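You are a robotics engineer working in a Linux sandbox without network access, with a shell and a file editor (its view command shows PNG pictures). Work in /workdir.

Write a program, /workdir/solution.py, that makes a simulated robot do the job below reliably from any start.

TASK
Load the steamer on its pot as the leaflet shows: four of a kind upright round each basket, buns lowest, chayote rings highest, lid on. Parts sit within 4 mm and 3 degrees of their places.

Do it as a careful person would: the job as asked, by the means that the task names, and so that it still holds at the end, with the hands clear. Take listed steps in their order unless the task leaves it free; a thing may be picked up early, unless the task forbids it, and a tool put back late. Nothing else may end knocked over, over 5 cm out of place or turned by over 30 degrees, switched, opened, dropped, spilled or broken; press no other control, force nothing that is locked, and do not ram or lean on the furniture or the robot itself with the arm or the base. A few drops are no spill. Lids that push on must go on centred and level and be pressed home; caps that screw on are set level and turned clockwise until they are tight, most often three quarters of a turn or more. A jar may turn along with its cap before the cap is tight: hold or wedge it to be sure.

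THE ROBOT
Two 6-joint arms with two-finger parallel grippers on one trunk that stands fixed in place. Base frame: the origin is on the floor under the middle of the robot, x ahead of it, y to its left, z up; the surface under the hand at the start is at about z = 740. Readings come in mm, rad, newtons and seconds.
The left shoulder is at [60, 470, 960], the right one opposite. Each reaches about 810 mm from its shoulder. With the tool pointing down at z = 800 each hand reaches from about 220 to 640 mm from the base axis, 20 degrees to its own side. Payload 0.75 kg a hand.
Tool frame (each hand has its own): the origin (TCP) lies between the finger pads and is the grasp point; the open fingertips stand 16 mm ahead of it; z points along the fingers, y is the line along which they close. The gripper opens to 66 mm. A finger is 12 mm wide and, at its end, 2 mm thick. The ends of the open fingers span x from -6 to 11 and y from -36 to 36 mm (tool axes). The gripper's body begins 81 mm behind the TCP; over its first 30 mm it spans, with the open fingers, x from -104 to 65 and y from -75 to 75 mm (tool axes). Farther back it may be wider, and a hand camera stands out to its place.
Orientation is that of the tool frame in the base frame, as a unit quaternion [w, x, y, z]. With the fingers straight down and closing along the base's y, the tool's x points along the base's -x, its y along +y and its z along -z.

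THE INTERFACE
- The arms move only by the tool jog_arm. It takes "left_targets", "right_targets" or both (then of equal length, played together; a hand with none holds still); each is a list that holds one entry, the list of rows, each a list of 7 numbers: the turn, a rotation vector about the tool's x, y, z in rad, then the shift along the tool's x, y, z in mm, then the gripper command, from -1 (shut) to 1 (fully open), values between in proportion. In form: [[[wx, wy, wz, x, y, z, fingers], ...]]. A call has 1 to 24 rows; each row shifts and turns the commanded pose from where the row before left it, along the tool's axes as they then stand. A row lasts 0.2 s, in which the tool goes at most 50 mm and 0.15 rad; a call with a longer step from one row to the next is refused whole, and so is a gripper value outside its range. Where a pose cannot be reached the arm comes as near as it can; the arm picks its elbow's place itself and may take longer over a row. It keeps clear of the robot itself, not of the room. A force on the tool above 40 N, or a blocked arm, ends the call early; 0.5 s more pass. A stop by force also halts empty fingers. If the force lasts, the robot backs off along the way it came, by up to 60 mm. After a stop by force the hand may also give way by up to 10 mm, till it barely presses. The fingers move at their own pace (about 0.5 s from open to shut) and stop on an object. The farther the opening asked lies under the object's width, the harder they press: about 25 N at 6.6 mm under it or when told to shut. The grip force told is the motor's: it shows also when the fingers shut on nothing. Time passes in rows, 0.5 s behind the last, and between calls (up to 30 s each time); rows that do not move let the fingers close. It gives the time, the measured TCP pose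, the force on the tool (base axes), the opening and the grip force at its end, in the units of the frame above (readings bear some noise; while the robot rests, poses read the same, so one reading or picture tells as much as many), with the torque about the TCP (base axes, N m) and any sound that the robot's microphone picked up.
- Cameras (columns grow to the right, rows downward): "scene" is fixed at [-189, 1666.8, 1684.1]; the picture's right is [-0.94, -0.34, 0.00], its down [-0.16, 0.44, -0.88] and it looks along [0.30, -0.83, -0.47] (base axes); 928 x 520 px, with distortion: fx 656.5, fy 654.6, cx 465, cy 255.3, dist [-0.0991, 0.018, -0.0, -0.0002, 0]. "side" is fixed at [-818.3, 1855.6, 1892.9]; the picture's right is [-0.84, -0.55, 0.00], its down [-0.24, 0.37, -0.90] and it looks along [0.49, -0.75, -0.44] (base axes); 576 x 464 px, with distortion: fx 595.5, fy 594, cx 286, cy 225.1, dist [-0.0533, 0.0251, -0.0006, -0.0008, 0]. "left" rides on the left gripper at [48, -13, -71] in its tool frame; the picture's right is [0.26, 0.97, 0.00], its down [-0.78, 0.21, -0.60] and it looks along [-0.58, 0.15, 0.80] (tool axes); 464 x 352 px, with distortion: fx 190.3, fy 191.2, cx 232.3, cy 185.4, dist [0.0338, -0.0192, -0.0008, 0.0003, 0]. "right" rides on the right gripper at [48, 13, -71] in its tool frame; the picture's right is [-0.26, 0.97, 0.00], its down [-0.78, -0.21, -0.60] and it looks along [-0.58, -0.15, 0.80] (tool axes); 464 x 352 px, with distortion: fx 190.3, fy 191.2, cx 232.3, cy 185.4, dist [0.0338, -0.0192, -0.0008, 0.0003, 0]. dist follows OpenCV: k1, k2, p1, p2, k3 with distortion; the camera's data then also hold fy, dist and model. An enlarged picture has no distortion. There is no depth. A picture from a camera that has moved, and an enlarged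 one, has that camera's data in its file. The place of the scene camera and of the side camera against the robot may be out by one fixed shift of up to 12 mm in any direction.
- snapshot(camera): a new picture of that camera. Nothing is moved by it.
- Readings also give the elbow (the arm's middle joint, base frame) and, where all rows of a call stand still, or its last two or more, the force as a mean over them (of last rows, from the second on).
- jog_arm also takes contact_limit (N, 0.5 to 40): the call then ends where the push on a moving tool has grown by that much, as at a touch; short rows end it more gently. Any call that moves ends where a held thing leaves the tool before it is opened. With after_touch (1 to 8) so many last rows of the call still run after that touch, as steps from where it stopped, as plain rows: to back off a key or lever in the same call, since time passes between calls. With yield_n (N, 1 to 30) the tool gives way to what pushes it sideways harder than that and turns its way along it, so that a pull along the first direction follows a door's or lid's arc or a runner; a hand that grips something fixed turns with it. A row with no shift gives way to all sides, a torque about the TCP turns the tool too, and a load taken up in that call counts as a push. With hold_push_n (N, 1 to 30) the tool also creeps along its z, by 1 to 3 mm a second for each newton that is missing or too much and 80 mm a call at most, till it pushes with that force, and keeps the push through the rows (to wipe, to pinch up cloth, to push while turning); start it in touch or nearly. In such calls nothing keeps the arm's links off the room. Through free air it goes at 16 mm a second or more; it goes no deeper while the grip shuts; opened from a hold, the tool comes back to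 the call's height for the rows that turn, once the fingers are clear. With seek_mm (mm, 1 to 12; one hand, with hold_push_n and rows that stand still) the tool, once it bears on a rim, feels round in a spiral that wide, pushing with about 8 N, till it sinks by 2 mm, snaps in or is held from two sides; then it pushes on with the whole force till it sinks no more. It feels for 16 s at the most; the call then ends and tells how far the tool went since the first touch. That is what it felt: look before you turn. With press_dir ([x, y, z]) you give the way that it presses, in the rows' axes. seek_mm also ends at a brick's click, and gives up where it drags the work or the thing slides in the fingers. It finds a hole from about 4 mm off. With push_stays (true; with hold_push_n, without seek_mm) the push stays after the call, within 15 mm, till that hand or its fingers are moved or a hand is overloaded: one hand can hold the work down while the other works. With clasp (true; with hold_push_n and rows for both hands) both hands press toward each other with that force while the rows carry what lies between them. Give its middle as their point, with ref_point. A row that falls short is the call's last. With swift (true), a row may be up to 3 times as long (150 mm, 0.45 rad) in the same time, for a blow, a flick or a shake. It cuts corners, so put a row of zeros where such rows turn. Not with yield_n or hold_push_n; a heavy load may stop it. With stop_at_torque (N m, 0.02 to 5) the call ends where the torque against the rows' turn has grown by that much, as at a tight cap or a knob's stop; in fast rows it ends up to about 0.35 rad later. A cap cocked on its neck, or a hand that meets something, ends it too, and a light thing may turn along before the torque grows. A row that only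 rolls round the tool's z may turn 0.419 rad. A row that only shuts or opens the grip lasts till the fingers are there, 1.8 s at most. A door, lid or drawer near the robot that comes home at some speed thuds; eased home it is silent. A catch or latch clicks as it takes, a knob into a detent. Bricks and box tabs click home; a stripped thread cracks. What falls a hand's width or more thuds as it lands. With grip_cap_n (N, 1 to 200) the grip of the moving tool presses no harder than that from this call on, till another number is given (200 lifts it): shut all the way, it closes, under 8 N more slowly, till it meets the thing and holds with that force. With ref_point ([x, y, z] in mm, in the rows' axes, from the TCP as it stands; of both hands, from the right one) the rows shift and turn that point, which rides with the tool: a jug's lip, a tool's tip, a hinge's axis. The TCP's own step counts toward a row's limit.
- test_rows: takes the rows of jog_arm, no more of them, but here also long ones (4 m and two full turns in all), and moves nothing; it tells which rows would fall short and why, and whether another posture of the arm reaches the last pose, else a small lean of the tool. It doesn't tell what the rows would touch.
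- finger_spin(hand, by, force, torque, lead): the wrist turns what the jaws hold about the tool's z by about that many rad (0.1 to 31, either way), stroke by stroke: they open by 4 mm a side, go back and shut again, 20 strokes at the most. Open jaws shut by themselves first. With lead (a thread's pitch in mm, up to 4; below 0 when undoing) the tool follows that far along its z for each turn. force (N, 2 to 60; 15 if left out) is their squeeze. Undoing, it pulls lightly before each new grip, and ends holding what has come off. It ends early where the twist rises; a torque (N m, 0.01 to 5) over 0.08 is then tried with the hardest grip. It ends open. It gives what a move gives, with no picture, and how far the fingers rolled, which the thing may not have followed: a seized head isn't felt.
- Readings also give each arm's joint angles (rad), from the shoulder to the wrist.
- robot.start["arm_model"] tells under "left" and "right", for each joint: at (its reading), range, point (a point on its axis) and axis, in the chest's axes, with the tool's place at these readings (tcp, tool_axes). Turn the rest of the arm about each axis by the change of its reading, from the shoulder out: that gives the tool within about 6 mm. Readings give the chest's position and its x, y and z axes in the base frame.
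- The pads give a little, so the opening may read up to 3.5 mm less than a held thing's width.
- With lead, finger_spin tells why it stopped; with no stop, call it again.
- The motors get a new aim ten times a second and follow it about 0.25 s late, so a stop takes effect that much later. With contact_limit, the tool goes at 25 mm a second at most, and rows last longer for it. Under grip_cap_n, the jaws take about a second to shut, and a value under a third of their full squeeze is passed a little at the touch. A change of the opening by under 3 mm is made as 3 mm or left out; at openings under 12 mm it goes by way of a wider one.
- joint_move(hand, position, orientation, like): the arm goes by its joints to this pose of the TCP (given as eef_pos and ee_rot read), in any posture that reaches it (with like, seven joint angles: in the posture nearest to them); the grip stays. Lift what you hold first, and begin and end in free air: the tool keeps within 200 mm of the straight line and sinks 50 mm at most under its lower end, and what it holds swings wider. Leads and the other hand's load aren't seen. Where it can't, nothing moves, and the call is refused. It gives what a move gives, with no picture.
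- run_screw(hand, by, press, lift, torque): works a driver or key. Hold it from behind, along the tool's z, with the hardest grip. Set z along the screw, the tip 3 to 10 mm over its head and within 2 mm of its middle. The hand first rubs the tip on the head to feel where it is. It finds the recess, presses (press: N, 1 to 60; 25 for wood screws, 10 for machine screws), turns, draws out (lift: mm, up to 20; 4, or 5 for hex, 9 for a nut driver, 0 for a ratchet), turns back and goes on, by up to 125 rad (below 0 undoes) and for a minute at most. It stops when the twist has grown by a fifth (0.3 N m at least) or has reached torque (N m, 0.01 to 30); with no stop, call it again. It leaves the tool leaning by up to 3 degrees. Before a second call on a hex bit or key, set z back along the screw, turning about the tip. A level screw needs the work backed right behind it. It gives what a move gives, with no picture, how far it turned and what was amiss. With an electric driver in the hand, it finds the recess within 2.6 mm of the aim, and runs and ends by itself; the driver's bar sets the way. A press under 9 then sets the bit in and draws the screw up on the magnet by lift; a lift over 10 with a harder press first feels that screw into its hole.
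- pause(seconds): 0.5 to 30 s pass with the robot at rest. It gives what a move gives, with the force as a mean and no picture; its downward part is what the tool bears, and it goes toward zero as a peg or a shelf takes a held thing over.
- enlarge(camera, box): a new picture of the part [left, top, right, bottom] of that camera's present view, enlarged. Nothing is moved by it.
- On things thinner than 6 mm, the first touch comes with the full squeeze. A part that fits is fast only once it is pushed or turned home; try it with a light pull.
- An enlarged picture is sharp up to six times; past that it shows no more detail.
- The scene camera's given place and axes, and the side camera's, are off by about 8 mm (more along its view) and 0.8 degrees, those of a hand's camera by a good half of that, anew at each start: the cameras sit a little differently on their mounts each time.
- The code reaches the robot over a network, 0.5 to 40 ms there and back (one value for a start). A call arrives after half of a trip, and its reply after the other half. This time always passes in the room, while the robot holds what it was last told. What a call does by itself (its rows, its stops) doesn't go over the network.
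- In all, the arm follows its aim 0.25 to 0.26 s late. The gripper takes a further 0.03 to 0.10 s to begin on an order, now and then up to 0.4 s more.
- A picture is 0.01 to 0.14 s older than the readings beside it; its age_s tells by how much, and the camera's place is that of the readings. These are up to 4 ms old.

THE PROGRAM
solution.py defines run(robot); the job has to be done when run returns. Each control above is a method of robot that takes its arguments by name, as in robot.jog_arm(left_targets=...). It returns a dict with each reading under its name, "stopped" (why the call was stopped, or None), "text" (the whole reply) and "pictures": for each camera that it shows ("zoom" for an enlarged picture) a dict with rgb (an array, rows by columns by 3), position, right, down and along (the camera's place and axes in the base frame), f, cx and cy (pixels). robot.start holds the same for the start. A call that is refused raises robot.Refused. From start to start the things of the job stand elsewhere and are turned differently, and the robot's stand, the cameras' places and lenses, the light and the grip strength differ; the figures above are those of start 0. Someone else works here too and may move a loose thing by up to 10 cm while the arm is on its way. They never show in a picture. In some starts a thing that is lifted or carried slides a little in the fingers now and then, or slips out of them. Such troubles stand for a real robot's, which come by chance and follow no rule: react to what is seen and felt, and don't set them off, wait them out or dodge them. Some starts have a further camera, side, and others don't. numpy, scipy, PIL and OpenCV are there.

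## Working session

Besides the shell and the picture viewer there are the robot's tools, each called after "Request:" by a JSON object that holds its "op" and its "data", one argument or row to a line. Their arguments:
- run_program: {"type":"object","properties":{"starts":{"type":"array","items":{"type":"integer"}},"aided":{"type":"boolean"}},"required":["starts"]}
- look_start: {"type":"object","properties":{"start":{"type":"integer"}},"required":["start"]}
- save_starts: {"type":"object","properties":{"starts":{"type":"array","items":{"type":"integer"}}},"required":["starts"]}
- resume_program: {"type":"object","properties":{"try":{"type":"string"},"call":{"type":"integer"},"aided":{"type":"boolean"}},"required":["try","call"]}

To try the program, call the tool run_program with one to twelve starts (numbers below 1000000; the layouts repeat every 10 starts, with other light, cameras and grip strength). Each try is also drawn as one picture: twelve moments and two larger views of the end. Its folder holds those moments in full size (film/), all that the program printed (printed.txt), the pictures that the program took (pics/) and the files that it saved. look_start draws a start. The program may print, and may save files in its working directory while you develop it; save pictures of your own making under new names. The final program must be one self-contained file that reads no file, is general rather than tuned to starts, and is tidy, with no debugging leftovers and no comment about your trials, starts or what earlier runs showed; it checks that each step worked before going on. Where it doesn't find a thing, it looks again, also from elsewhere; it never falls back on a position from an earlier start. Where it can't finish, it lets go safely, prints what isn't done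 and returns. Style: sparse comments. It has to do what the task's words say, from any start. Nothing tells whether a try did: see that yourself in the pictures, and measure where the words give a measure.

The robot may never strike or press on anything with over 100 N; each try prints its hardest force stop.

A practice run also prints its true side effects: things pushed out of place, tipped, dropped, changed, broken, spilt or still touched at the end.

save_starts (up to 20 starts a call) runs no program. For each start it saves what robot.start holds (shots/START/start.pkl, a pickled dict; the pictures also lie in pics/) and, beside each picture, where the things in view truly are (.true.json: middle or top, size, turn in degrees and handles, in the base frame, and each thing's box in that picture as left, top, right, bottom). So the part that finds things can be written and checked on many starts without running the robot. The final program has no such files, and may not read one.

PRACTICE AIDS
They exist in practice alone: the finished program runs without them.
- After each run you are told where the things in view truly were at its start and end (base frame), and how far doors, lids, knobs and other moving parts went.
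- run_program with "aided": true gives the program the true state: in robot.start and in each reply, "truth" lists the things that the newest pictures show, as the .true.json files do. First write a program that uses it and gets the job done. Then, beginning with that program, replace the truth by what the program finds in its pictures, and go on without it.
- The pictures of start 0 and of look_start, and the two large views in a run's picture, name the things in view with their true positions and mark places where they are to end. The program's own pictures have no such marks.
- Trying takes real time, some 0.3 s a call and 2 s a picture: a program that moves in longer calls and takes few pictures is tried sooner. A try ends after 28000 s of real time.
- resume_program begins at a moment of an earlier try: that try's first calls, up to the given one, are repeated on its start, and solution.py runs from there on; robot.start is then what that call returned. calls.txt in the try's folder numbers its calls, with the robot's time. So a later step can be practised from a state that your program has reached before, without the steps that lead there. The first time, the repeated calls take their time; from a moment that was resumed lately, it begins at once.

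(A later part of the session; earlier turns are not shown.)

```bash
cd /workdir && cat src/f_scene.py
```

```text
# ---------------------------------------------------------------- the table and what is on it

def posts_of(thing):
    if thing.kind == 'pot':
        return [Post(thing.at, 78)] + [Post(thing.at + side * 82 * thing.axes[:, 0] - 12 * UP, 31) for side in (-1, 1)]
    if thing.kind == 'basket':
        return [Post(thing.at + 75 * thing.tilt * UP, 76)]
    if thing.kind == 'lid':
        return [Post(thing.at + 75 * thing.tilt * UP, 76), Post(thing.at + 22 * UP, 13)]
    return [Post(thing.at + 17 * UP, 23)]


def apart(a, b):
    return norm((a - b)[..., :2])


def spread_out(joints, count):
    """Indices of postures that differ widely, in an order with short steps."""
    joints = joints * [2, 2, 1.5, 1.5, 1.5, 0.6]
    chosen = [norm(joints - joints.mean(0)).argmin()]
    while len(chosen) < count:
        chosen.append(norm(joints[:, None] - joints[chosen]).min(1).argmax())
    tour = [chosen.pop(0)]
    while chosen:
        tour.append(chosen.pop(norm(joints[chosen] - joints[tour[-1]]).argmin()))
    return tour


def surroundings(thing):
    return thing.at + 42 * np.vstack([np.eye(3), -np.eye(3)]) if thing.kind in FOODS else circle(thing.at, 97)


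class Scene:
    """Keeps track of the things, and finds them with the hand cameras."""

    def __init__(self, robot):
        self.robot = robot
        self.arms = self.left, self.right = Arm(robot, 'left'), Arm(robot, 'right')
        self.stack, self.loose, self.served = [], [], []
        self.leaflet = Post(np.array([850.0, 50.0, 1000.0]), 150)
        self.unexplored = [Post(np.array([500.0, 0.0, TABLE + 85]), 900)]
        self.bare = np.zeros((0, 3))

    def posts(self, *but):
        things = [thing for thing in self.stack + self.loose if thing not in but]
        return [self.leaflet] + self.unexplored + [post for thing in things for post in posts_of(thing)]

    def other(self, arm):
        return self.left if arm is self.right else self.right

    def nearer_arm(self, point):
        return min(self.arms, key=lambda arm: apart(arm.shoulder, point))

    def park(self, arm):
        p = arm.shoulder + [300, -20 * np.sign(arm.shoulder[1]), 70]
        if norm(arm.pose()[0] - p) > 30:
            arm.travel(p, tool_axes(0.0), self.posts())

    def move(self, arm, p, R, speed=1.0):
        """Takes an arm to a pose, after getting the other one out of the way."""
        other = self.other(arm)
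        if not other.held and arm.gap_to(other.body(*other.pose()), p, R) < 110:
            self.park(other)
        arm.travel(p, R, self.posts(), speed)

    def aim_at(self, arm, target, distance, elevation=1.4, away_from=(), clear_of=None):
        """Brings the camera to about that distance and elevation, on another side than the places away_from."""
        p, R, eye = arm.viewpoints(target, distance * np.array([1, 1.15, 1.35, 1.6, 2]), degrees(-40, 60, 5), self.posts())
        if not len(p):
            raise Trouble(f'the {arm.side} camera cannot be brought to look at {target.round()}')
        ways = unit(eye - target)
        sight = target + (eye - target)[:, None] * np.linspace(0.25, 1, 8)[:, None]
        cost = (0.25 * arm.effort(p, R) + 3 * np.log(norm(eye - target) / distance) + 3 * np.abs(np.arcsin(ways[:, 2]) - elevation)
                + 3 * (clearance(sight, self.posts()) < 12))
        for place in away_from:
            cost += 4 * np.clip(ways @ unit(place - target) - 0.6, 0, 1)
        if clear_of is not None:
            cost += 10 * ramp(-arm.gap_to(clear_of, p, R), -75, -45)
            cost += 2 * ramp(-norm(sight[:, 1:, None] - clear_of[::5]).min((1, 2)), -70, -20)
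        arm.preset_fingers(66)
        self.move(arm, p[cost.argmin()], R[cost.argmin()])

    def tour(self, arm, target, distances, count):
        p, R, _ = arm.viewpoints(target, distances, degrees(-30, 30, 10), self.posts())
        for i in spread_out(arm.model.joints(p, R), count) if len(p) else []:
            self.move(arm, p[i], R[i])
            yield arm.look()

    def note(self, thing):
        """Enters a loose thing, or moves the one known near there."""
        known = [other for other in self.loose
                 if other.kind == thing.kind and apart(other.at, thing.at) < (28 if thing.kind in FOODS else 110)]
        if known:
            known[0].at, known[0].axes = thing.at, thing.axes
        else:
            self.loose.append(thing)
        return known[0] if known else thing

    def in_the_open(self, view, point):
        """Whether the view shows the table round a point, steeply and past the stack."""
        sight = point + (view.at - point) * np.linspace(0.05, 1, 20)[:, None]
        return (view.steepness(point) > 0.62 and norm(view.at - point) < 480
                and clearance(sight, [self.leaflet, Post(self.stack[-1].at, 78)], 0) > 12)

    def notice_food(self, view, centre, half, but=None):
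        centre = at_height(centre, MAT + 12)
        due = [piece for piece in self.loose if piece.kind in FOODS and piece is not but and apart(piece.at, centre) < half
               and self.in_the_open(view, piece.at) and view.sees(circle(piece.at, 30, 8)).all()]
        seen = [but] if but else []
        for guess in itertools.chain(spot_food(view, centre, half), due):
            if self.in_the_open(view, guess.at) and all(apart(guess.at, other.at) > 28 for other in seen):
                piece = food_in([view], guess, 14, least=0.45 if guess in due else 0.58)
                if piece and all(apart(piece.at, other.at) > (28 if other.kind in FOODS else 85) for other in seen + self.ware()):
                    seen.append(self.note(Thing(piece.kind, piece.at, np.eye(3))))
        self.loose[:] = [thing for thing in self.loose if thing in seen or thing not in due]

    def notice_ware(self, view, centre, half):
        found = [basket for basket, _ in baskets_in(view, at_height(centre, MAT + BASKET_HEIGHT), half)]
        for thing in found + lids_in(view, at_height(centre, MAT + LID_PITCH + 8), half):
            if apart(thing.at, self.stack[-1].at) > 130:
                self.note(thing)

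    def ware(self):
        return [thing for thing in self.stack + self.loose if thing.kind not in FOODS]

    def lookouts(self, kind):
        """Places to look at, in the order in which things of this kind are likely there."""
        x, y = self.leaflet.top[0] - 330, self.leaflet.top[1]
        near = [(-110, 190), (110, 200), (110, 430), (-110, 430)]
        side = -1 if kind in FOODS else 1
        places = [(dx, side * dy) for dx, dy in near] + [(-170, 0), (170, 0), (0, side * 600)] + [(dx, -side * dy) for dx, dy in near]
        return [np.array([x + dx, y + dy, MAT]) for dx, dy in places]

    def search(self, kind):
        """The loose thing of this kind nearest to the robot's middle; looks over the table if none is known."""
        for elevation, place in itertools.product((1.35, 1.0), self.lookouts(kind)):
            known = [thing for thing in self.loose if thing.kind == kind]
            if known:
                return min(known, key=lambda thing: apart(thing.at, self.stack[0].at - [200, 0, 0]))
            arm = self.nearer_arm(place)
            self.aim_at(arm, place, 300, elevation)
            view = arm.look()
            self.notice_ware(view, place, 280)
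            self.notice_food(view, place, 280)
        raise Trouble(f'no {kind} was found')

    def follow_stack(self, seen):
        """Moves the stack along with its top, which was seen here."""
        origin, spin = self.stack[-1].at, wrap(seen.yaw - self.stack[-1].yaw, np.pi)
        R = about(2, spin * (abs(spin) > 0.06 or apart(seen.at, origin) > 8))
        for thing in self.stack + self.served:
            thing.at, thing.axes = seen.at + R @ (thing.at - origin), R @ thing.axes

    def track_stack(self, view, least=22):
        """Corrects the stack's place by a view of its rim; tells whether it is still about there."""
        top = self.stack[-1]
        seen = ware_in(view, Thing(top.kind, top.at, about(2, top.yaw)), (6, 6, 2, 0.003, 0.003), least)
        if not seen or norm(seen.at - top.at) > 7:
            return False
        self.follow_stack(Thing(top.kind, seen.at, top.axes))
        return True

    def find_stack(self):
        """Measures the stack anew, wherever it has been moved to."""
        top = self.stack[-1]
        arm, eyes, views, seen = self.nearer_arm(top.at + [0, 40, 0]), [], [], None
        unexplored, self.unexplored = self.unexplored, self.unexplored + [Post(top.at, 185)]
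        try:
            for shift in (0, 0, 90, -90):
                self.aim_at(arm, top.at + [0, shift, 0], 240, 1.4, eyes)
                view = arm.look()
                eyes.append(view.at)
                rims = find_rims(view, POT_BAND if top.kind == 'pot' else BASKET_BAND, top.at, 190, 0)
                if rims:
                    seen = Thing(top.kind, min((rim.centre for rim in rims), key=lambda at: apart(at, top.at)), top.axes)
                    self.follow_stack(seen)
                    break
        finally:
            self.unexplored = unexplored
        if not seen:
            raise Trouble('the steamer was not found')
        for _ in range(3 if top.kind == 'pot' else 1):
            self.aim_at(arm, top.at, 210, 1.4, [view.at for view in views])
            views.append(arm.look_closely(circle(top.at, 125)))
            seen = ware_in(views[-1], seen) or seen
        if top.kind == 'pot':
            seen.axes = about(2, handle_yaw(views, seen.at)[0])
        self.follow_stack(seen)


# ---------------------------------------------------------------- first look round

class Survey(Scene):
    """Calibrates both arms on the pot and the baskets, and maps the table."""

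    def calibrate_on_pot(self, arm, views, guess):
        """Looks at the pot in many postures; gives its marks, of which the last shows where it stands."""
        marks, covariance = [], np.eye(len(ArmModel.SPREAD))

        def take_in(view):
            unsure = min(2 * uncertainty(arm.model, covariance, view.q)[0], 0.08)
            view.place(2 + 30 * unsure)
            for sighting in find_rims(view, POT_BAND, guess, 300, unsure):
                if view.steepness(sighting.centre) > 0.5:
                    enter_sighting(marks, 'pot', sighting, (100, 100, 0.01), 12 + 900 * unsure)
            return adjust(arm.model, marks) if any(mark.sightings for mark in marks) else covariance

        covariance = take_in(views[0])
        for shift in (0, 130, -130):
            if not marks:
                self.aim_at(arm, guess + [0, shift, 0], 280)
                views.append(arm.look())
                covariance = take_in(views[-1])
        if not marks:
            raise Trouble('the pot was not found')
        if not self.stack:
            self.leaflet = Post(at_height(marks[-1].at + [330, 0, 0], 1000), 150)
        for view in self.tour(arm, marks[-1].at, (185, 230, 290), 8):
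            views.append(view)
            covariance = take_in(view)
        for mark in marks:
            mark.sightings = []
        for view in views:
            covariance = take_in(view)
        marks = sorted((mark for mark in marks if len(mark.sightings) > 1), key=lambda mark: views.index(mark.sightings[-1].view))
        if not marks:
            raise Trouble('the pot was not seen well enough')
        return marks

    def calibrate_on_baskets(self, arm, views, marks, further):
        """Takes in the baskets that the views so far and the further ones show, and then the fingertips."""
        middle = at_height(self.leaflet.top + [-330, 330, 0], MAT + BASKET_HEIGHT)
        adjust(arm.model, marks)
        for view in itertools.chain(views[:], further):
            if view not in views:
                views.append(view)
            view.place()
            for basket, sighting in baskets_in(view, middle, 330):
                if basket.tilt < 0.045:
                    enter_sighting(marks, 'basket', sighting, (100, 100, 4), 20)
            adjust(arm.model, marks)
        views[0].place()
        adjust(arm.model, marks, finger_edges(views))
        for view in views:
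            view.place()

    def views_of(self, arm, places, distance, elevation):
        for place in places:
            self.aim_at(arm, place, distance, elevation)
            yield arm.look()

    def map_bare_table(self, views):
        """Notes the points round the pot where the table's own wood shows."""
        centre, votes, counts = at_height(self.stack[0].at, TABLE), 0, 0
        for view in views:
            for thing in self.ware():
                view.hide(thing.hull())
            points, pixels, seen = view.plan_view(centre, 300, 4.0)
            votes, counts = votes + seen * sample(view.wood().astype(np.float32), pixels), counts + seen
        bare = (votes > 0.5 * counts) | (apart(points, centre) < 82)
        bare = cv2.morphologyEx(np.uint8(bare), cv2.MORPH_CLOSE, np.uint8(disc(0, 16, 4) > 0))
        room = 4 * cv2.distanceTransform(np.pad(bare, 1), cv2.DIST_L2, 5)[1:-1, 1:-1]
        self.bare = points[room > 0], room[room > 0]

    def survey(self):
        self.park(self.right)
        lefts = [self.left.view_of(self.robot.start['pictures']['left'])]
        marks = self.calibrate_on_pot(self.left, lefts, np.array([480.0, 60.0, POT_RIM]))
        pot = marks[-1]
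        middle = at_height(pot.at + [0, 330, 0], MAT + BASKET_HEIGHT)
        self.calibrate_on_baskets(self.left, lefts, marks, self.tour(self.left, middle, (250, 300, 350), 6))
        steep = [sighting.view for sighting in pot.sightings if sighting.view.steepness(pot.at) > 0.7]
        self.stack = [Thing('pot', pot.at, about(2, handle_yaw(steep, pot.at)[0]))]
        for view in lefts[-6:]:
            self.notice_ware(view, middle, 330)
        self.park(self.left)

        rights = [self.right.view_of(self.robot.start['pictures']['right'])]
        shared = [Mark('basket', mark.at, (0.5, 0.5, 0.5)) for mark in marks if mark.kind == 'basket' and len(mark.sightings) > 2]
        marks = self.calibrate_on_pot(self.right, rights, pot.at)
        unmoved = [mark for mark in marks if norm(mark.at - pot.at) < 30]
        for mark in unmoved:
            mark.at, mark.loose = pot.at, (0.3, 0.3, 0.01)
        nearest = sorted((mark.at for mark in shared), key=lambda at: apart(at, self.right.shoulder))[:1]
        further = itertools.chain(self.views_of(self.right, nearest, 260, 0.9),
                                  self.views_of(self.right, self.lookouts('bun')[:4], 300, 1.35))
        self.calibrate_on_baskets(self.right, rights, marks + shared, further)
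        for view in rights[-4:]:
            self.notice_food(view, pot.at - [0, 320, 0], 340)
        self.map_bare_table(lefts + rights)
        self.unexplored = [Post(np.array([500.0, 0.0, MAT]), 900)]
        if marks[-1] not in unmoved:
            self.find_stack()
```

```bash
cd /workdir && cat src/g_ware.py; cat dev/spy.py dev/exp4.py dev/show.py dev/load.py
```

```text
# ---------------------------------------------------------------- taking and leaving

def ease(arm, p, R, width, posts, own, rise, ground=TABLE):
    """Rates poses by the room round the hand and by how well the arm reaches them; own is what it grips."""
    q = arm.model.joints(p, R)
    good = (joint_margin(q) > 0.03) & (joint_margin(arm.model.joints(p + rise * UP, R)) > -0.04) & (p[..., 0] > 195)
    rating = np.full(good.shape, -99.0)
    if good.any():
        p, R, q = p[good], R[good], q[good]
        posts = [post for post in posts if apart(p, post.top).min() < post.radius + 220 and post.top[2] > MAT]
        fingers, housing = gripper_points(width)
        room = np.minimum(clearance(carried(p, R, fingers), posts, ground - 2),
                          clearance(carried(p, R, housing), posts + own, MAT) - 5)
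        rating[good] = (np.minimum(room, 5) + 0.05 * np.minimum(room, 20) - 8 * (0.65 + ELBOW_STRAIGHT - q[:, 2]).clip(0)
                        - 1.2 * np.arccos(-R[:, 2, 2].clip(-1, 1)))
    return rating


def joint_rating(taking, setting):
    return np.minimum(taking, setting) + 0.2 * (taking + setting)


def wall_grips(radius):
    around, flip, lean = grid(degrees(0, 350, 10), (-1, 1), degrees(-30, 40, 10))
    R = tool_axes(around + flip * np.pi / 2, lean)
    return Grip(radius * heading(around) - 27 * UP - R @ FINGERTIP, R)


def knob_grips():
    yaw, lean = grid(degrees(0, 350, 10), degrees(-20, 50, 5))
    R = tool_axes(yaw, lean)
    return Grip((KNOB_HEIGHT - 4) * UP - R @ (PAD - [0, 0, 3]), R)


class Handler(Survey):

    def lose(self, thing, why):
        for things in (self.loose, self.served):
            if thing in things:
                things.remove(thing)
        raise Trouble(f'a {thing.kind} {why}')

    def take(self, arm, thing, p, R, opening, rise):
        """Hovers over a thing, corrects the grip at p, R by a last look, and shuts the fingers on it."""
        food = FOODS.get(thing.kind)
        arm.preset_fingers(opening)
        self.move(arm, p + rise * UP, R)
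        if food:
            seen = food_in([arm.look_closely(surroundings(thing))], thing, 12, np.diag([0.02, 0.02, 2.0]), 150, 0.5)
        else:
            seen = ware_in(arm.look(), thing, (6, 6, 1, 0.004, 0.004), 10)
        self.log('hover', arm.side, thing, seen)
        if not seen or norm(seen.at - thing.at) > 9 or seen.axes[:, 2] @ thing.axes[:, 2] < 0.85:
            raise Trouble(f'a {thing.kind} is not where it was')
        p, thing.at = p + seen.at - thing.at, seen.at
        miss = arm.lower(p, R, PAD, 1.3, *((1.5, 1.5) if food or thing.kind == 'lid' else (3, 3)))
        self.log('down', miss)
        if norm(miss) > 6:
            raise Trouble(f'the hand did not get down to a {thing.kind}')
        arm.set_fingers(0, 3.5 if food else 200)
        p, R = arm.pose()
        if food:
            thing.at = thing.at - R[:, 1] * (R[:, 1] @ (thing.at - p))
        self.log('shut', thing.kind, arm.width)
        if not grips_well(arm, thing):
            arm.set_fingers(opening)
            raise Trouble(f'the fingers missed a {thing.kind}')
        arm.hold(thing)
        arm.origin = p, R, opening, rise, self.served if thing in self.served else self.loose
        for things in (self.loose, self.served):
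            if thing in things:
                things.remove(thing)

    def leave(self, arm, opening, rise, things):
        """Opens the fingers, lifts the hand, and enters what it held among the things."""
        thing = arm.holding()
        arm.set_fingers(opening)
        arm.let_go()
        things.append(thing)
        arm.rise(rise, 0.3)
        return thing

    def put_back(self, arm):
        p, R, opening, rise, things = arm.origin
        arm.rise(rise)
        self.move(arm, p + rise * UP, R, 0.7)
        arm.lower(p + UP, R, PAD, 2, 2, 2)
        self.leave(arm, opening, rise, things)


def grips_well(arm, thing):
    low, high = {'pot': (2, 12), 'basket': (1.8, 10), 'lid': (12, 24)}.get(thing.kind, (21, 39))
    return low < arm.width < high


# ---------------------------------------------------------------- baskets and lid

class Stacker(Handler):
    """The left hand stacks, while the right camera watches."""

    def examine_ware(self, arm, thing):
        eyes = []
        for _ in range(2):
            self.aim_at(arm, thing.at, 200, 1.4, eyes)
            view = arm.look_closely(surroundings(thing))
            eyes.append(view.at)
            seen = ware_in(view, thing)
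            if seen:
                thing.at, thing.axes = seen.at, seen.axes
                return
            self.loose.remove(thing)
            self.notice_ware(arm.look(), thing.at, 200)
            if any(other.kind == thing.kind and apart(other.at, thing.at) < 125 for other in self.loose):
                raise Trouble(f'a {thing.kind} has been moved')
            self.loose.append(thing)
        self.lose(thing, 'is not where it was')

    def place_for(self, kind):
        """Where a basket or the lid is to sit, using its play to stay over the pot."""
        pot, below = self.stack[0], self.stack[-1]
        inward = at_height(pot.at - below.at, 0)
        return below.at + (LID_PITCH if kind == 'lid' else BASKET_PITCH) * UP + inward * min(1, 0.7 / (norm(inward) + 1e-9))

    def plan_stacking(self, arm, thing, opening):
        """The grip, and the thing's axes as it comes down with one edge dipped."""
        grips, place = knob_grips() if thing.kind == 'lid' else wall_grips(72.2), self.place_for(thing.kind)
        options = about(2, self.stack[0].yaw + degrees(0, 270, 90 if thing.kind == 'lid' else 180))
        posts = self.posts(thing)
        taking = ease(arm, *grips.hand(thing.at, thing.axes), opening, posts, [Post(thing.at, 76)], 45)
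        setting = np.array([ease(arm, *grips.hand(place, axes), opening, posts, [Post(place, 76)], 35) for axes in options])
        rating = joint_rating(taking, setting)
        which, index = np.unravel_index(rating.argmax(), rating.shape)
        self.log('plan', thing.kind, taking[index], setting[which, index], grips[index])
        if rating.max() < -4:
            raise Trouble(f'no grip was found that takes the {thing.kind} to the steamer')
        grip = grips[index]
        dipped = unit(at_height(-grip.p - grip.R @ (FINGERTIP + [8, 0, 0]), 0))
        return grip, options[which] @ turn(DIP * np.cross(UP, dipped))

    def watch(self, arm, eye, thing, with_stack=False):
        """Measures the thing in or under the hand, which may have sagged or slid."""
        view = eye.look_closely(np.concatenate([surroundings(thing), surroundings(self.stack[-1])]))
        p, R = arm.pose()
        for part in gripper_points(arm.width + 6):
            view.hide(carried(p, R, part))
        pad = p + R @ PAD
        hinge = unit(np.cross(UP, thing.at - pad)) if thing.kind == 'basket' else R[:, 1]
        swings = [np.zeros(3)] + [angle * axis for axis in (hinge, R[:, 1]) for angle in (0.12, -0.12, 0.24)]
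        guesses = [Thing(thing.kind, pad + turn(swing) @ (thing.at - pad) - drop * UP, turn(swing) @ thing.axes)
                   for drop in (0, 12) for swing in swings]
        seen = next(filter(None, (ware_in(view, guess) for guess in guesses)), None)
        self.log('watch', thing, seen, self.stack[-1])
        if not seen:
            raise Trouble(f'the {thing.kind} was not seen over the steamer')
        thing.at, thing.axes = seen.at, seen.axes
        if arm.held:
            arm.hold(thing)
        view.hide(thing.hull())
        if with_stack and not self.track_stack(view, 15):
            raise Trouble('the steamer is not where it was')
        return thing

    def seat(self, arm, eye, axes):
        """Lowers the held thing until its foot is inside the rim below."""
        kind = arm.held.kind
        place = self.place_for(kind)
        p, R = arm.grip.hand(place + 45 * UP + 35 * unit(at_height(arm.shoulder - place, 0)), axes)
        arm.travel(p, R, self.posts(), 0.7)
        self.watch(arm, eye, arm.holding(), True)
        place = self.place_for(kind)
        for _ in range(6):
            arm.line(*arm.grip.hand(place + 20 * UP, axes), 0.25)
            held = self.watch(arm, eye, arm.holding())
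            if norm(turn_vector(held.axes @ axes.T)) > 0.03:
                continue
            for _ in range(3):
                arm.settle(place + 14 * UP, arm.grip.point, 0.7, 1.2, 1.5)
                held = self.watch(arm, eye, arm.holding())
                if apart(held.at, place) < 1.1:
                    break
            self.log('over', held.at - place, np.degrees(turn_vector(held.axes @ about(2, -self.stack[0].yaw))), np.degrees(turn_vector(held.axes @ axes.T)))
            for height, across in ((9, 1.0), (4, 2.0)):
                miss = arm.settle(place + height * UP, arm.grip.point, across, 2.5, 1.0, 4)
                self.log('step', miss, arm.reply['left_ft_force'])
            held = self.watch(arm, eye, arm.holding())
            off = turn_vector(held.axes @ axes.T)
            self.log('in', held.at - place, np.degrees(off), np.degrees(held.tilt))
            if apart(held.at, place) < 2.6 and held.at[2] - place[2] < 5.8 and held.tilt < 0.075 and abs(off[2]) < 0.025:
                return
        raise Trouble(f'the {kind} did not go into the rim below')

    def stack_up(self, kind):
        arm, eye = self.left, self.right
        askew = [thing for thing in self.loose if thing.kind == kind and apart(thing.at, self.stack[-1].at) < 60]
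        thing, opening = askew[0] if askew else self.search(kind), 38 if kind == 'lid' else 22
        self.examine_ware(arm, thing)
        grip, axes = self.plan_stacking(arm, thing, opening)
        if askew:
            self.park(arm)
        clear_of = arm.body(*grip.hand(self.place_for(kind) + 25 * UP, axes), 10)
        self.aim_at(eye, self.stack[-1].at + 30 * UP, 250, 0.75, clear_of=clear_of)
        if not askew and not self.track_stack(eye.look_closely(surroundings(self.stack[-1]))):
            self.find_stack()
            raise Trouble('the steamer has been moved')
        self.take(arm, thing, *grip.hand(thing.at, thing.axes), opening, 45)
        arm.rise(35 if askew else 85)
        self.seat(arm, eye, axes)
        self.leave(arm, opening, 45, self.loose)
        self.watch(arm, eye, thing)
        off, spin = thing.at - self.place_for(kind), wrap(thing.yaw - self.stack[0].yaw, np.pi / 2)
        self.log('done', kind, off, np.degrees(thing.tilt), np.degrees(spin))
        if abs(off[2]) > 2.5 or thing.tilt > 0.03 or abs(spin) > 0.035 or apart(thing.at, self.stack[0].at) > 3.2:
            raise Trouble(f'the {kind} does not sit right')
        self.loose.remove(thing)
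        self.stack.append(Thing(kind, thing.at, about(2, thing.yaw)))
        self.served.clear()


import pickle as _pk, time as _tm
np.set_printoptions(precision=1, suppress=True, linewidth=200)
def plain(x):
    if isinstance(x, (list, tuple)): return type(x)(plain(i) for i in x)
    if isinstance(x, dict): return {k: plain(v) for k, v in x.items()}
    if isinstance(x, (Thing, Grip)): return dict(x.__dict__)
    return x
class Spy:
    def __init__(s, robot):
        s.r = robot; s.start = robot.start; s.Refused = robot.Refused; s.log = []; s.notes = []; s.truth = {}; s.t = 0
    def __getattr__(s, name):
        f = getattr(s.r, name)
        def call(**k):
            try: r = f(**k)
            except s.r.Refused as e:
                print('REFUSED', name, e); s.log.append((name, k, str(e))); raise
            keep = {a: b for a, b in r.items() if a not in ('text', 'pictures')}
            keep['pictures'] = {c: {**p, 'rgb': cv2.imencode('.png', p['rgb'])[1]} for c, p in r.get('pictures', {}).items()}
            if r.get('stopped'): keep['text'] = r['text']
            s.t = r.get('t', s.t); s.log.append((name, k, keep)); s.last = r
            return r
        return call
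    def save(s):
        s.notes = plain(s.notes)
        _pk.dump(dict(start={k: v for k, v in s.start.items() if k != 'text'}, log=s.log, notes=s.notes), open('spy.pkl', 'wb'))

def log(self, *a):
    import copy
    self.robot.notes.append((len(self.robot.log), *copy.deepcopy(a)))
    if a[0] not in QUIET: print(*a)
Scene.log = log
QUIET = ()

def run(robot):
    import traceback
    robot = Spy(robot)
    try: go(robot)
    except Exception as e:
        open('trace.txt', 'w').write(traceback.format_exc()); print('EXC', repr(e), [f'{f.name}:{f.lineno}' for f in traceback.extract_tb(e.__traceback__)][-4:])
    finally: robot.save()

QUIET = ('watch', 'plan', 'hover', 'cal', 'down', 'shut', 'step', 'world')
def go(robot):
    s = Stacker(robot)
    s.survey()
    s.log('cal', s.left.model.errors, s.right.model.errors); s.log('world', s.stack, s.loose, s.bare)
    print(''.join(sorted(t.kind[:2] for t in s.loose)), s.stack[0].at, round(np.degrees(s.stack[0].yaw), 1), robot.t)
    for kind in ('basket', 'basket', 'basket', 'lid'):
        for k in range(3):
            try: s.stack_up(kind); break
            except Trouble as e:
                print('T', e)
                if s.left.held: s.put_back(s.left)
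    print(robot.t)
exec(open('/workdir/dev/load.py').read())
def T(x): return Thing(**x) if isinstance(x,dict) and 'kind' in x else x
def fmt(x):
    x=T(x)
    if isinstance(x,Thing): return '%s%s y%.1f t%.1f'%(x.kind[:3],x.at.round(1),np.degrees(x.yaw),np.degrees(x.tilt))
    if isinstance(x,(list,tuple)): return '['+', '.join(fmt(i) for i in x)+']'
    if isinstance(x,dict): return 'grip'+str(x['p'].round())+str(x['R'][:,2].round(2))
    if isinstance(x,float): return '%.2f'%x
    return str(x)
def last_pic(d,n): return max(i for i in range(n) if d['log'][i][0] in('snapshot','enlarge'))
def overlay(v,things):
    im=v.rgb.clip(0,255).astype(np.uint8).copy()
    for t,col in zip(things,[(255,0,0),(0,255,0),(0,0,255),(255,255,0)]):
        t=T(t)
        if not isinstance(t,Thing): continue
        if t.kind in FOODS:
            P=np.concatenate([circle(t.at+z*t.axes[:,2],r,40,t.axes[:,2]) for r,z in FOODS[t.kind].profile]);cv2.polylines(im,[cv2.convexHull(v.project(P).round().astype(np.int32))],True,col,1);dots(im,v.project(t.at+14*t.axes[:,2]),col,2)
        else: dots(im,v.project(circle(t.at,72,120,t.axes[:,2])),col,1)
    return im
def show(run,notes,cols=3,name='a',scale=.9):
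    d=spy(run);M={s:cal_of(d,s) for s in('left','right')};ims=[]
    for n in notes(d) if callable(notes) else notes:
        if isinstance(n,int): k,things=n,[]
        else: k,things=last_pic(d,n[0]),[x for x in n[2:] if x is None or isinstance(x,dict)]
        v=view_at(d,k,M[d['log'][k][1]['camera']]);im=overlay(v,things);cv2.putText(im,'%s %d %s'%(run[4:],k,d['log'][k][1]['camera'][0]),(3,16),0,.55,(255,0,255),2);ims.append(im)
    if name: sheet(ims,cols,name,scale)
    return ims
def notes(run,a=0,b=1e9,skip=('cal','world')):
    for n in spy(run)['notes']:
        if a<=n[0]<=b and n[1] not in skip: print(n[0],*[fmt(x) for x in n[1:]])
if __name__=='__main__' and len(sys.argv)>1: notes(sys.argv[1],*[int(x) for x in sys.argv[2:4]])
import glob,pickle,time,sys,json,os
def _src(upto='z'):
    return ''.join(open(f).read() for f in sorted(glob.glob('/workdir/src/?_*.py')) if os.path.basename(f)[0]<=upto)
exec(compile(_src(),'/tmp/all.py','exec'));open('/tmp/all.py','w').write(_src())
np.set_printoptions(precision=2,suppress=True,linewidth=200)
def sheet(ims,cols=4,name='a',scale=1):
    ims=[np.clip(i,0,255).astype(np.uint8) for i in ims];ims=[i if i.ndim==3 else np.dstack([i]*3) for i in ims]
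    H=max(i.shape[0] for i in ims);W=max(i.shape[1] for i in ims)
    ims=[np.pad(i,((0,H-i.shape[0]),(0,W-i.shape[1]),(0,0))) for i in ims]
    while len(ims)%cols: ims.append(ims[0]*0)
    im=np.vstack([np.hstack(ims[i:i+cols]) for i in range(0,len(ims),cols)])
    if scale!=1: im=cv2.resize(im,None,fx=scale,fy=scale,interpolation=cv2.INTER_AREA if scale<1 else cv2.INTER_CUBIC)
    cv2.imwrite(f'/workdir/v/{name}.png',im[...,::-1])
def dots(im,u,col=(0,255,0),r=0,k=1):
    for p in np.reshape(u,(-1,2)):
        if np.abs(p).max()<5000: cv2.circle(im,(int(round((p[0]+.5)*k-.5)),int(round((p[1]+.5)*k-.5))),r,col,-1)
def start_of(s): return pickle.load(open(f'/workdir/shots/{s}/start.pkl','rb'))
def truth_of(s):
    th={}
    for f in glob.glob(f'/workdir/shots/{s}/pics/*.true.json'):
        for t in json.load(open(f))['things']: th[(t['name'],tuple(t['centre']))]=t
    return list(th.values())
def spy(run):
    d=pickle.load(open(glob.glob(f'/workdir/runs/{run}/spy.pkl')[0],'rb'));return d
def pic_of(entry):
    p=list(entry[2]['pictures'].values())[0];return {**p,'rgb':cv2.imdecode(p['rgb'],1)}
def aims_of(d,side):
    out=[];p=R=None
    for n,(name,k,r) in enumerate(d['log']):
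        if name=='joint_move' and k['hand']==side:
            w,x,y,z=k['orientation'];p=np.array(k['position']);R=Rotation.from_quat([x,y,z,w]).as_matrix();A=[solve_chain(p-SHOULDER[side],R)]
        elif name=='jog_arm' and side+'_targets' in k:
            A=[]
            for row in k[side+'_targets'][0]:
                p=p+R@row[3:6];R=R@turn(row[:3]);A.append(solve_chain(p-SHOULDER[side],R))
        elif name=='pause' and p is not None: A=[solve_chain(p-SHOULDER[side],R)]
        else: continue
        pp,RR=read_pose(r,side);out.append((n,np.array(A),solve_chain(pp-SHOULDER[side],RR),r))
    return out

def model_from_start(start,side):
    m=ArmModel(side,start);View(m,start['pictures'][side],66).balance_white();return m
class Replay:
    """Feeds a logged try back to the program; raises End where the log is used up or the calls differ."""
    class Refused(Exception): pass
    class End(BaseException): pass
    def __init__(s,run): s.d=spy(run);s.start=s.d['start'];s.n=0;s.notes=[];s.t=0
    @property
    def log(s): return range(s.n)
    def __getattr__(s,name):
        def call(**k):
            if s.n>=len(s.d['log']) or s.d['log'][s.n][0]!=name: raise Replay.End(f'{s.n} {name}')
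            r=s.d['log'][s.n][2];s.n+=1
            if isinstance(r,str): raise s.Refused(r)
            return {**r,'pictures':{c:{**p,'rgb':cv2.imdecode(p['rgb'],1)} for c,p in r['pictures'].items()}}
        return call
def pics(d,side=None): return [(n,pic_of(e)) for n,e in enumerate(d['log']) if e[0] in('snapshot','enlarge') and side in(None,e[1]['camera'])]
def cal_of(d,side,w=None):
    m=model_from_start(d['start'],side);m.set([n for n in d['notes'] if n[1]=='cal'][-1][2+(side=='right')]);return m
def width_at(d,n,side):
    return [e[2][side+'_gripper_width'] for e in d['log'][:n] if isinstance(e[2],dict) and side+'_gripper_width' in e[2]][-1]
def view_at(d,n,m):
    side=d['log'][n][1]['camera'];return View(m,pic_of(d['log'][n]),width_at(d,n,side))
```

```bash
cd /workdir && ls runs/ | tail -12; ls runs/014_start2; cat /tmp/u9.py; ls v | head -50; cat shots/0/pics/*scene*.true.json | head -c 2500
```

```text
011_start0
011_start1
012_start3
012_start4
012_start7
012_start9
013_start4
013_start9
014_start19
014_start2
014_start5
014_start8
calls.txt
film
film.png
pics
printed.txt
solution.py
spy.pkl
exec(open('/workdir/dev/load.py').read())
POT={0:(466,77,-11),1:(481,23,-91),2:(508,93,-107),3:(554,121,-88),4:(481,135,76),5:(493,39,-173),6:(542,-19,-90),7:(389,103,-6),8:(474,22,-3),9:(481,-34,9)}
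K=[('bun',34,11,22),('dump',30,23,29),('chay',33,18.5,24)]
G=np.array([3.5,0,11.])
class A:
    def __init__(s,side): s.model=ArmModel(side,np.zeros(3),np.eye(3));s.shoulder=SHOULDER[side]
def best(a,pot,yaw0,lev,k,others):
    nm,w,hc,ht=K[lev];rim=858+48*lev;fl=rim-43.5
    sl=[np.r_[pot,fl]+37*heading(np.radians(yaw0+45+90*i)) for i in range(4)]
    yaw,lean,drop=grid(bearing(sl[k]-a.shoulder)+degrees(-180,170,10),degrees(-20,50,5),[0,4,8.])
    R=tool_axes(yaw,lean);p=sl[k]+(hc+2.5+drop)[:,None]*UP-R@G
    q=a.model.joints(p,R);ok=(joint_margin(q)>0.03)&(joint_margin(a.model.joints(p+[0,0,45],R))>-0.05)
    if not ok.any(): return (-99,0,0,0,0,0)
    p,R,q,yaw,lean,drop=p[ok],R[ok],q[ok],yaw[ok],lean[ok],drop[ok]
    posts=[Post(np.r_[pot,rim],75,69.7,fl)]+[Post(sl[i]+ht*UP,w/2) for i in others]
    c=clearance(carried(p,R,np.concatenate(gripper_points(w+7))),posts)
    sc=np.minimum(c,5)-.4*drop-8*np.clip(.6-(q[:,2]-ELBOW_STRAIGHT),0,1)-.02*np.degrees(np.abs(lean));i=sc.argmax()
    return sc[i],c[i],np.degrees(lean[i]),drop[i],q[i,2]-ELBOW_STRAIGHT,np.degrees(wrap(yaw[i]-bearing(sl[k]-a.shoulder)))
if __name__=='__main__':
  for s,(x,y,yaw) in POT.items():
    for lev in (0,2):
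        o=''
        for side in('left','right'):
            o+=' | '+' '.join('%5.1f(%2d,%d)'%(b[0],b[2],b[3]) for b in (best(A(side),[x,y],yaw,lev,k,[i for i in range(4) if i!=k]) for k in range(4)))
        print(s,lev,o)
a.png
b.png
mosaic.png
rect.png
scenes.png
{"time_s": 0.0, "things": [{"name": "small steamer pot", "centre": [466.0, 77.0, 775.0], "size": [213.0, 154.0, 70.0], "yaw": -11.0, "tilt": 0, "foot_top_z": [740.0, 810.0], "box": [403, 231, 467, 276]}, {"name": "small bamboo basket", "centre": [334.0, 336.0, 778.0], "size": [150.0, 150.0, 56.0], "yaw": -91.0, "tilt": 0, "foot_top_z": [750.0, 806.0], "box": [415, 280, 473, 327]}, {"name": "white bun", "centre": [497.0, -170.0, 765.0], "size": [35.0, 33.0, 30.0], "yaw": -8.0, "tilt": 0, "foot_top_z": [750.0, 780.0], "box": [449, 218, 460, 228]}, {"name": "white bun", "centre": [281.0, -222.0, 765.0], "size": [35.0, 33.0, 30.0], "yaw": 173.0, "tilt": 0, "foot_top_z": [750.0, 780.0], "box": [516, 222, 525, 232]}, {"name": "white bun", "centre": [612.0, -219.0, 755.0], "size": [35.0, 33.0, 30.0], "yaw": 43.0, "tilt": 0, "foot_top_z": [740.0, 770.0], "box": [423, 209, 433, 220]}, {"name": "white bun", "centre": [439.0, -378.0, 765.0], "size": [35.0, 33.0, 30.0], "yaw": 111.0, "tilt": 0, "foot_top_z": [750.0, 780.0], "box": [485, 198, 495, 208]}, {"name": "small bamboo basket", "centre": [500.0, 333.0, 778.0], "size": [150.0, 150.0, 56.0], "yaw": -66.0, "tilt": 0, "foot_top_z": [750.0, 806.0], "box": [357, 269, 415, 313]}, {"name": "yellow pork dumpling", "centre": [570.0, -282.0, 766.0], "size": [31.0, 31.0, 32.0], "yaw": 102.0, "tilt": 0, "foot_top_z": [750.0, 782.0], "box": [441, 202, 451, 212]}, {"name": "yellow pork dumpling", "centre": [488.0, -292.0, 766.0], "size": [31.0, 31.0, 32.0], "yaw": 87.0, "tilt":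 0, "foot_top_z": [750.0, 782.0], "box": [465, 204, 474, 215]}, {"name": "yellow pork dumpling", "centre": [351.0, -378.0, 766.0], "size": [31.0, 31.0, 32.0], "yaw": 96.0, "tilt": 0, "foot_top_z": [750.0, 782.0], "box": [510, 201, 519, 211]}, {"name": "yellow pork dumpling", "centre": [536.0, -364.0, 766.0], "size": [31.0, 31.0, 32.0], "yaw": -62.0, "tilt": 0, "foot_top_z": [750.0, 782.0], "box": [459, 194, 468, 205]}, {"name": "small bamboo basket", "centre": [336.0, 502.0, 778.0], "size": [150.0, 150.0, 56.0], "yaw": -41.0, "tilt": 0, "foot_top_z": [750.0, 806.0], "box": [385, 311, 448, 364]}, {"name": "stuffed chayote ring", "centre": [464.0, -73.0, 763.0], "size": [34.0, 34.0, 27.0], "yaw": 30.0, "tilt": 0, "foot_top_z": [750.0, 777.0], "box": [448, 231, 459, 239]}, {"name": "stuffed chayote ring", "centre": [284.0, -98.0, 763.0], "size": [34.0, 34.0, 27.0], "yaw": -69.0, "tilt": 0, "foot_top_z": [750.0, 777.0], "box": [504, 238, 515, 249]}, {"name"
```

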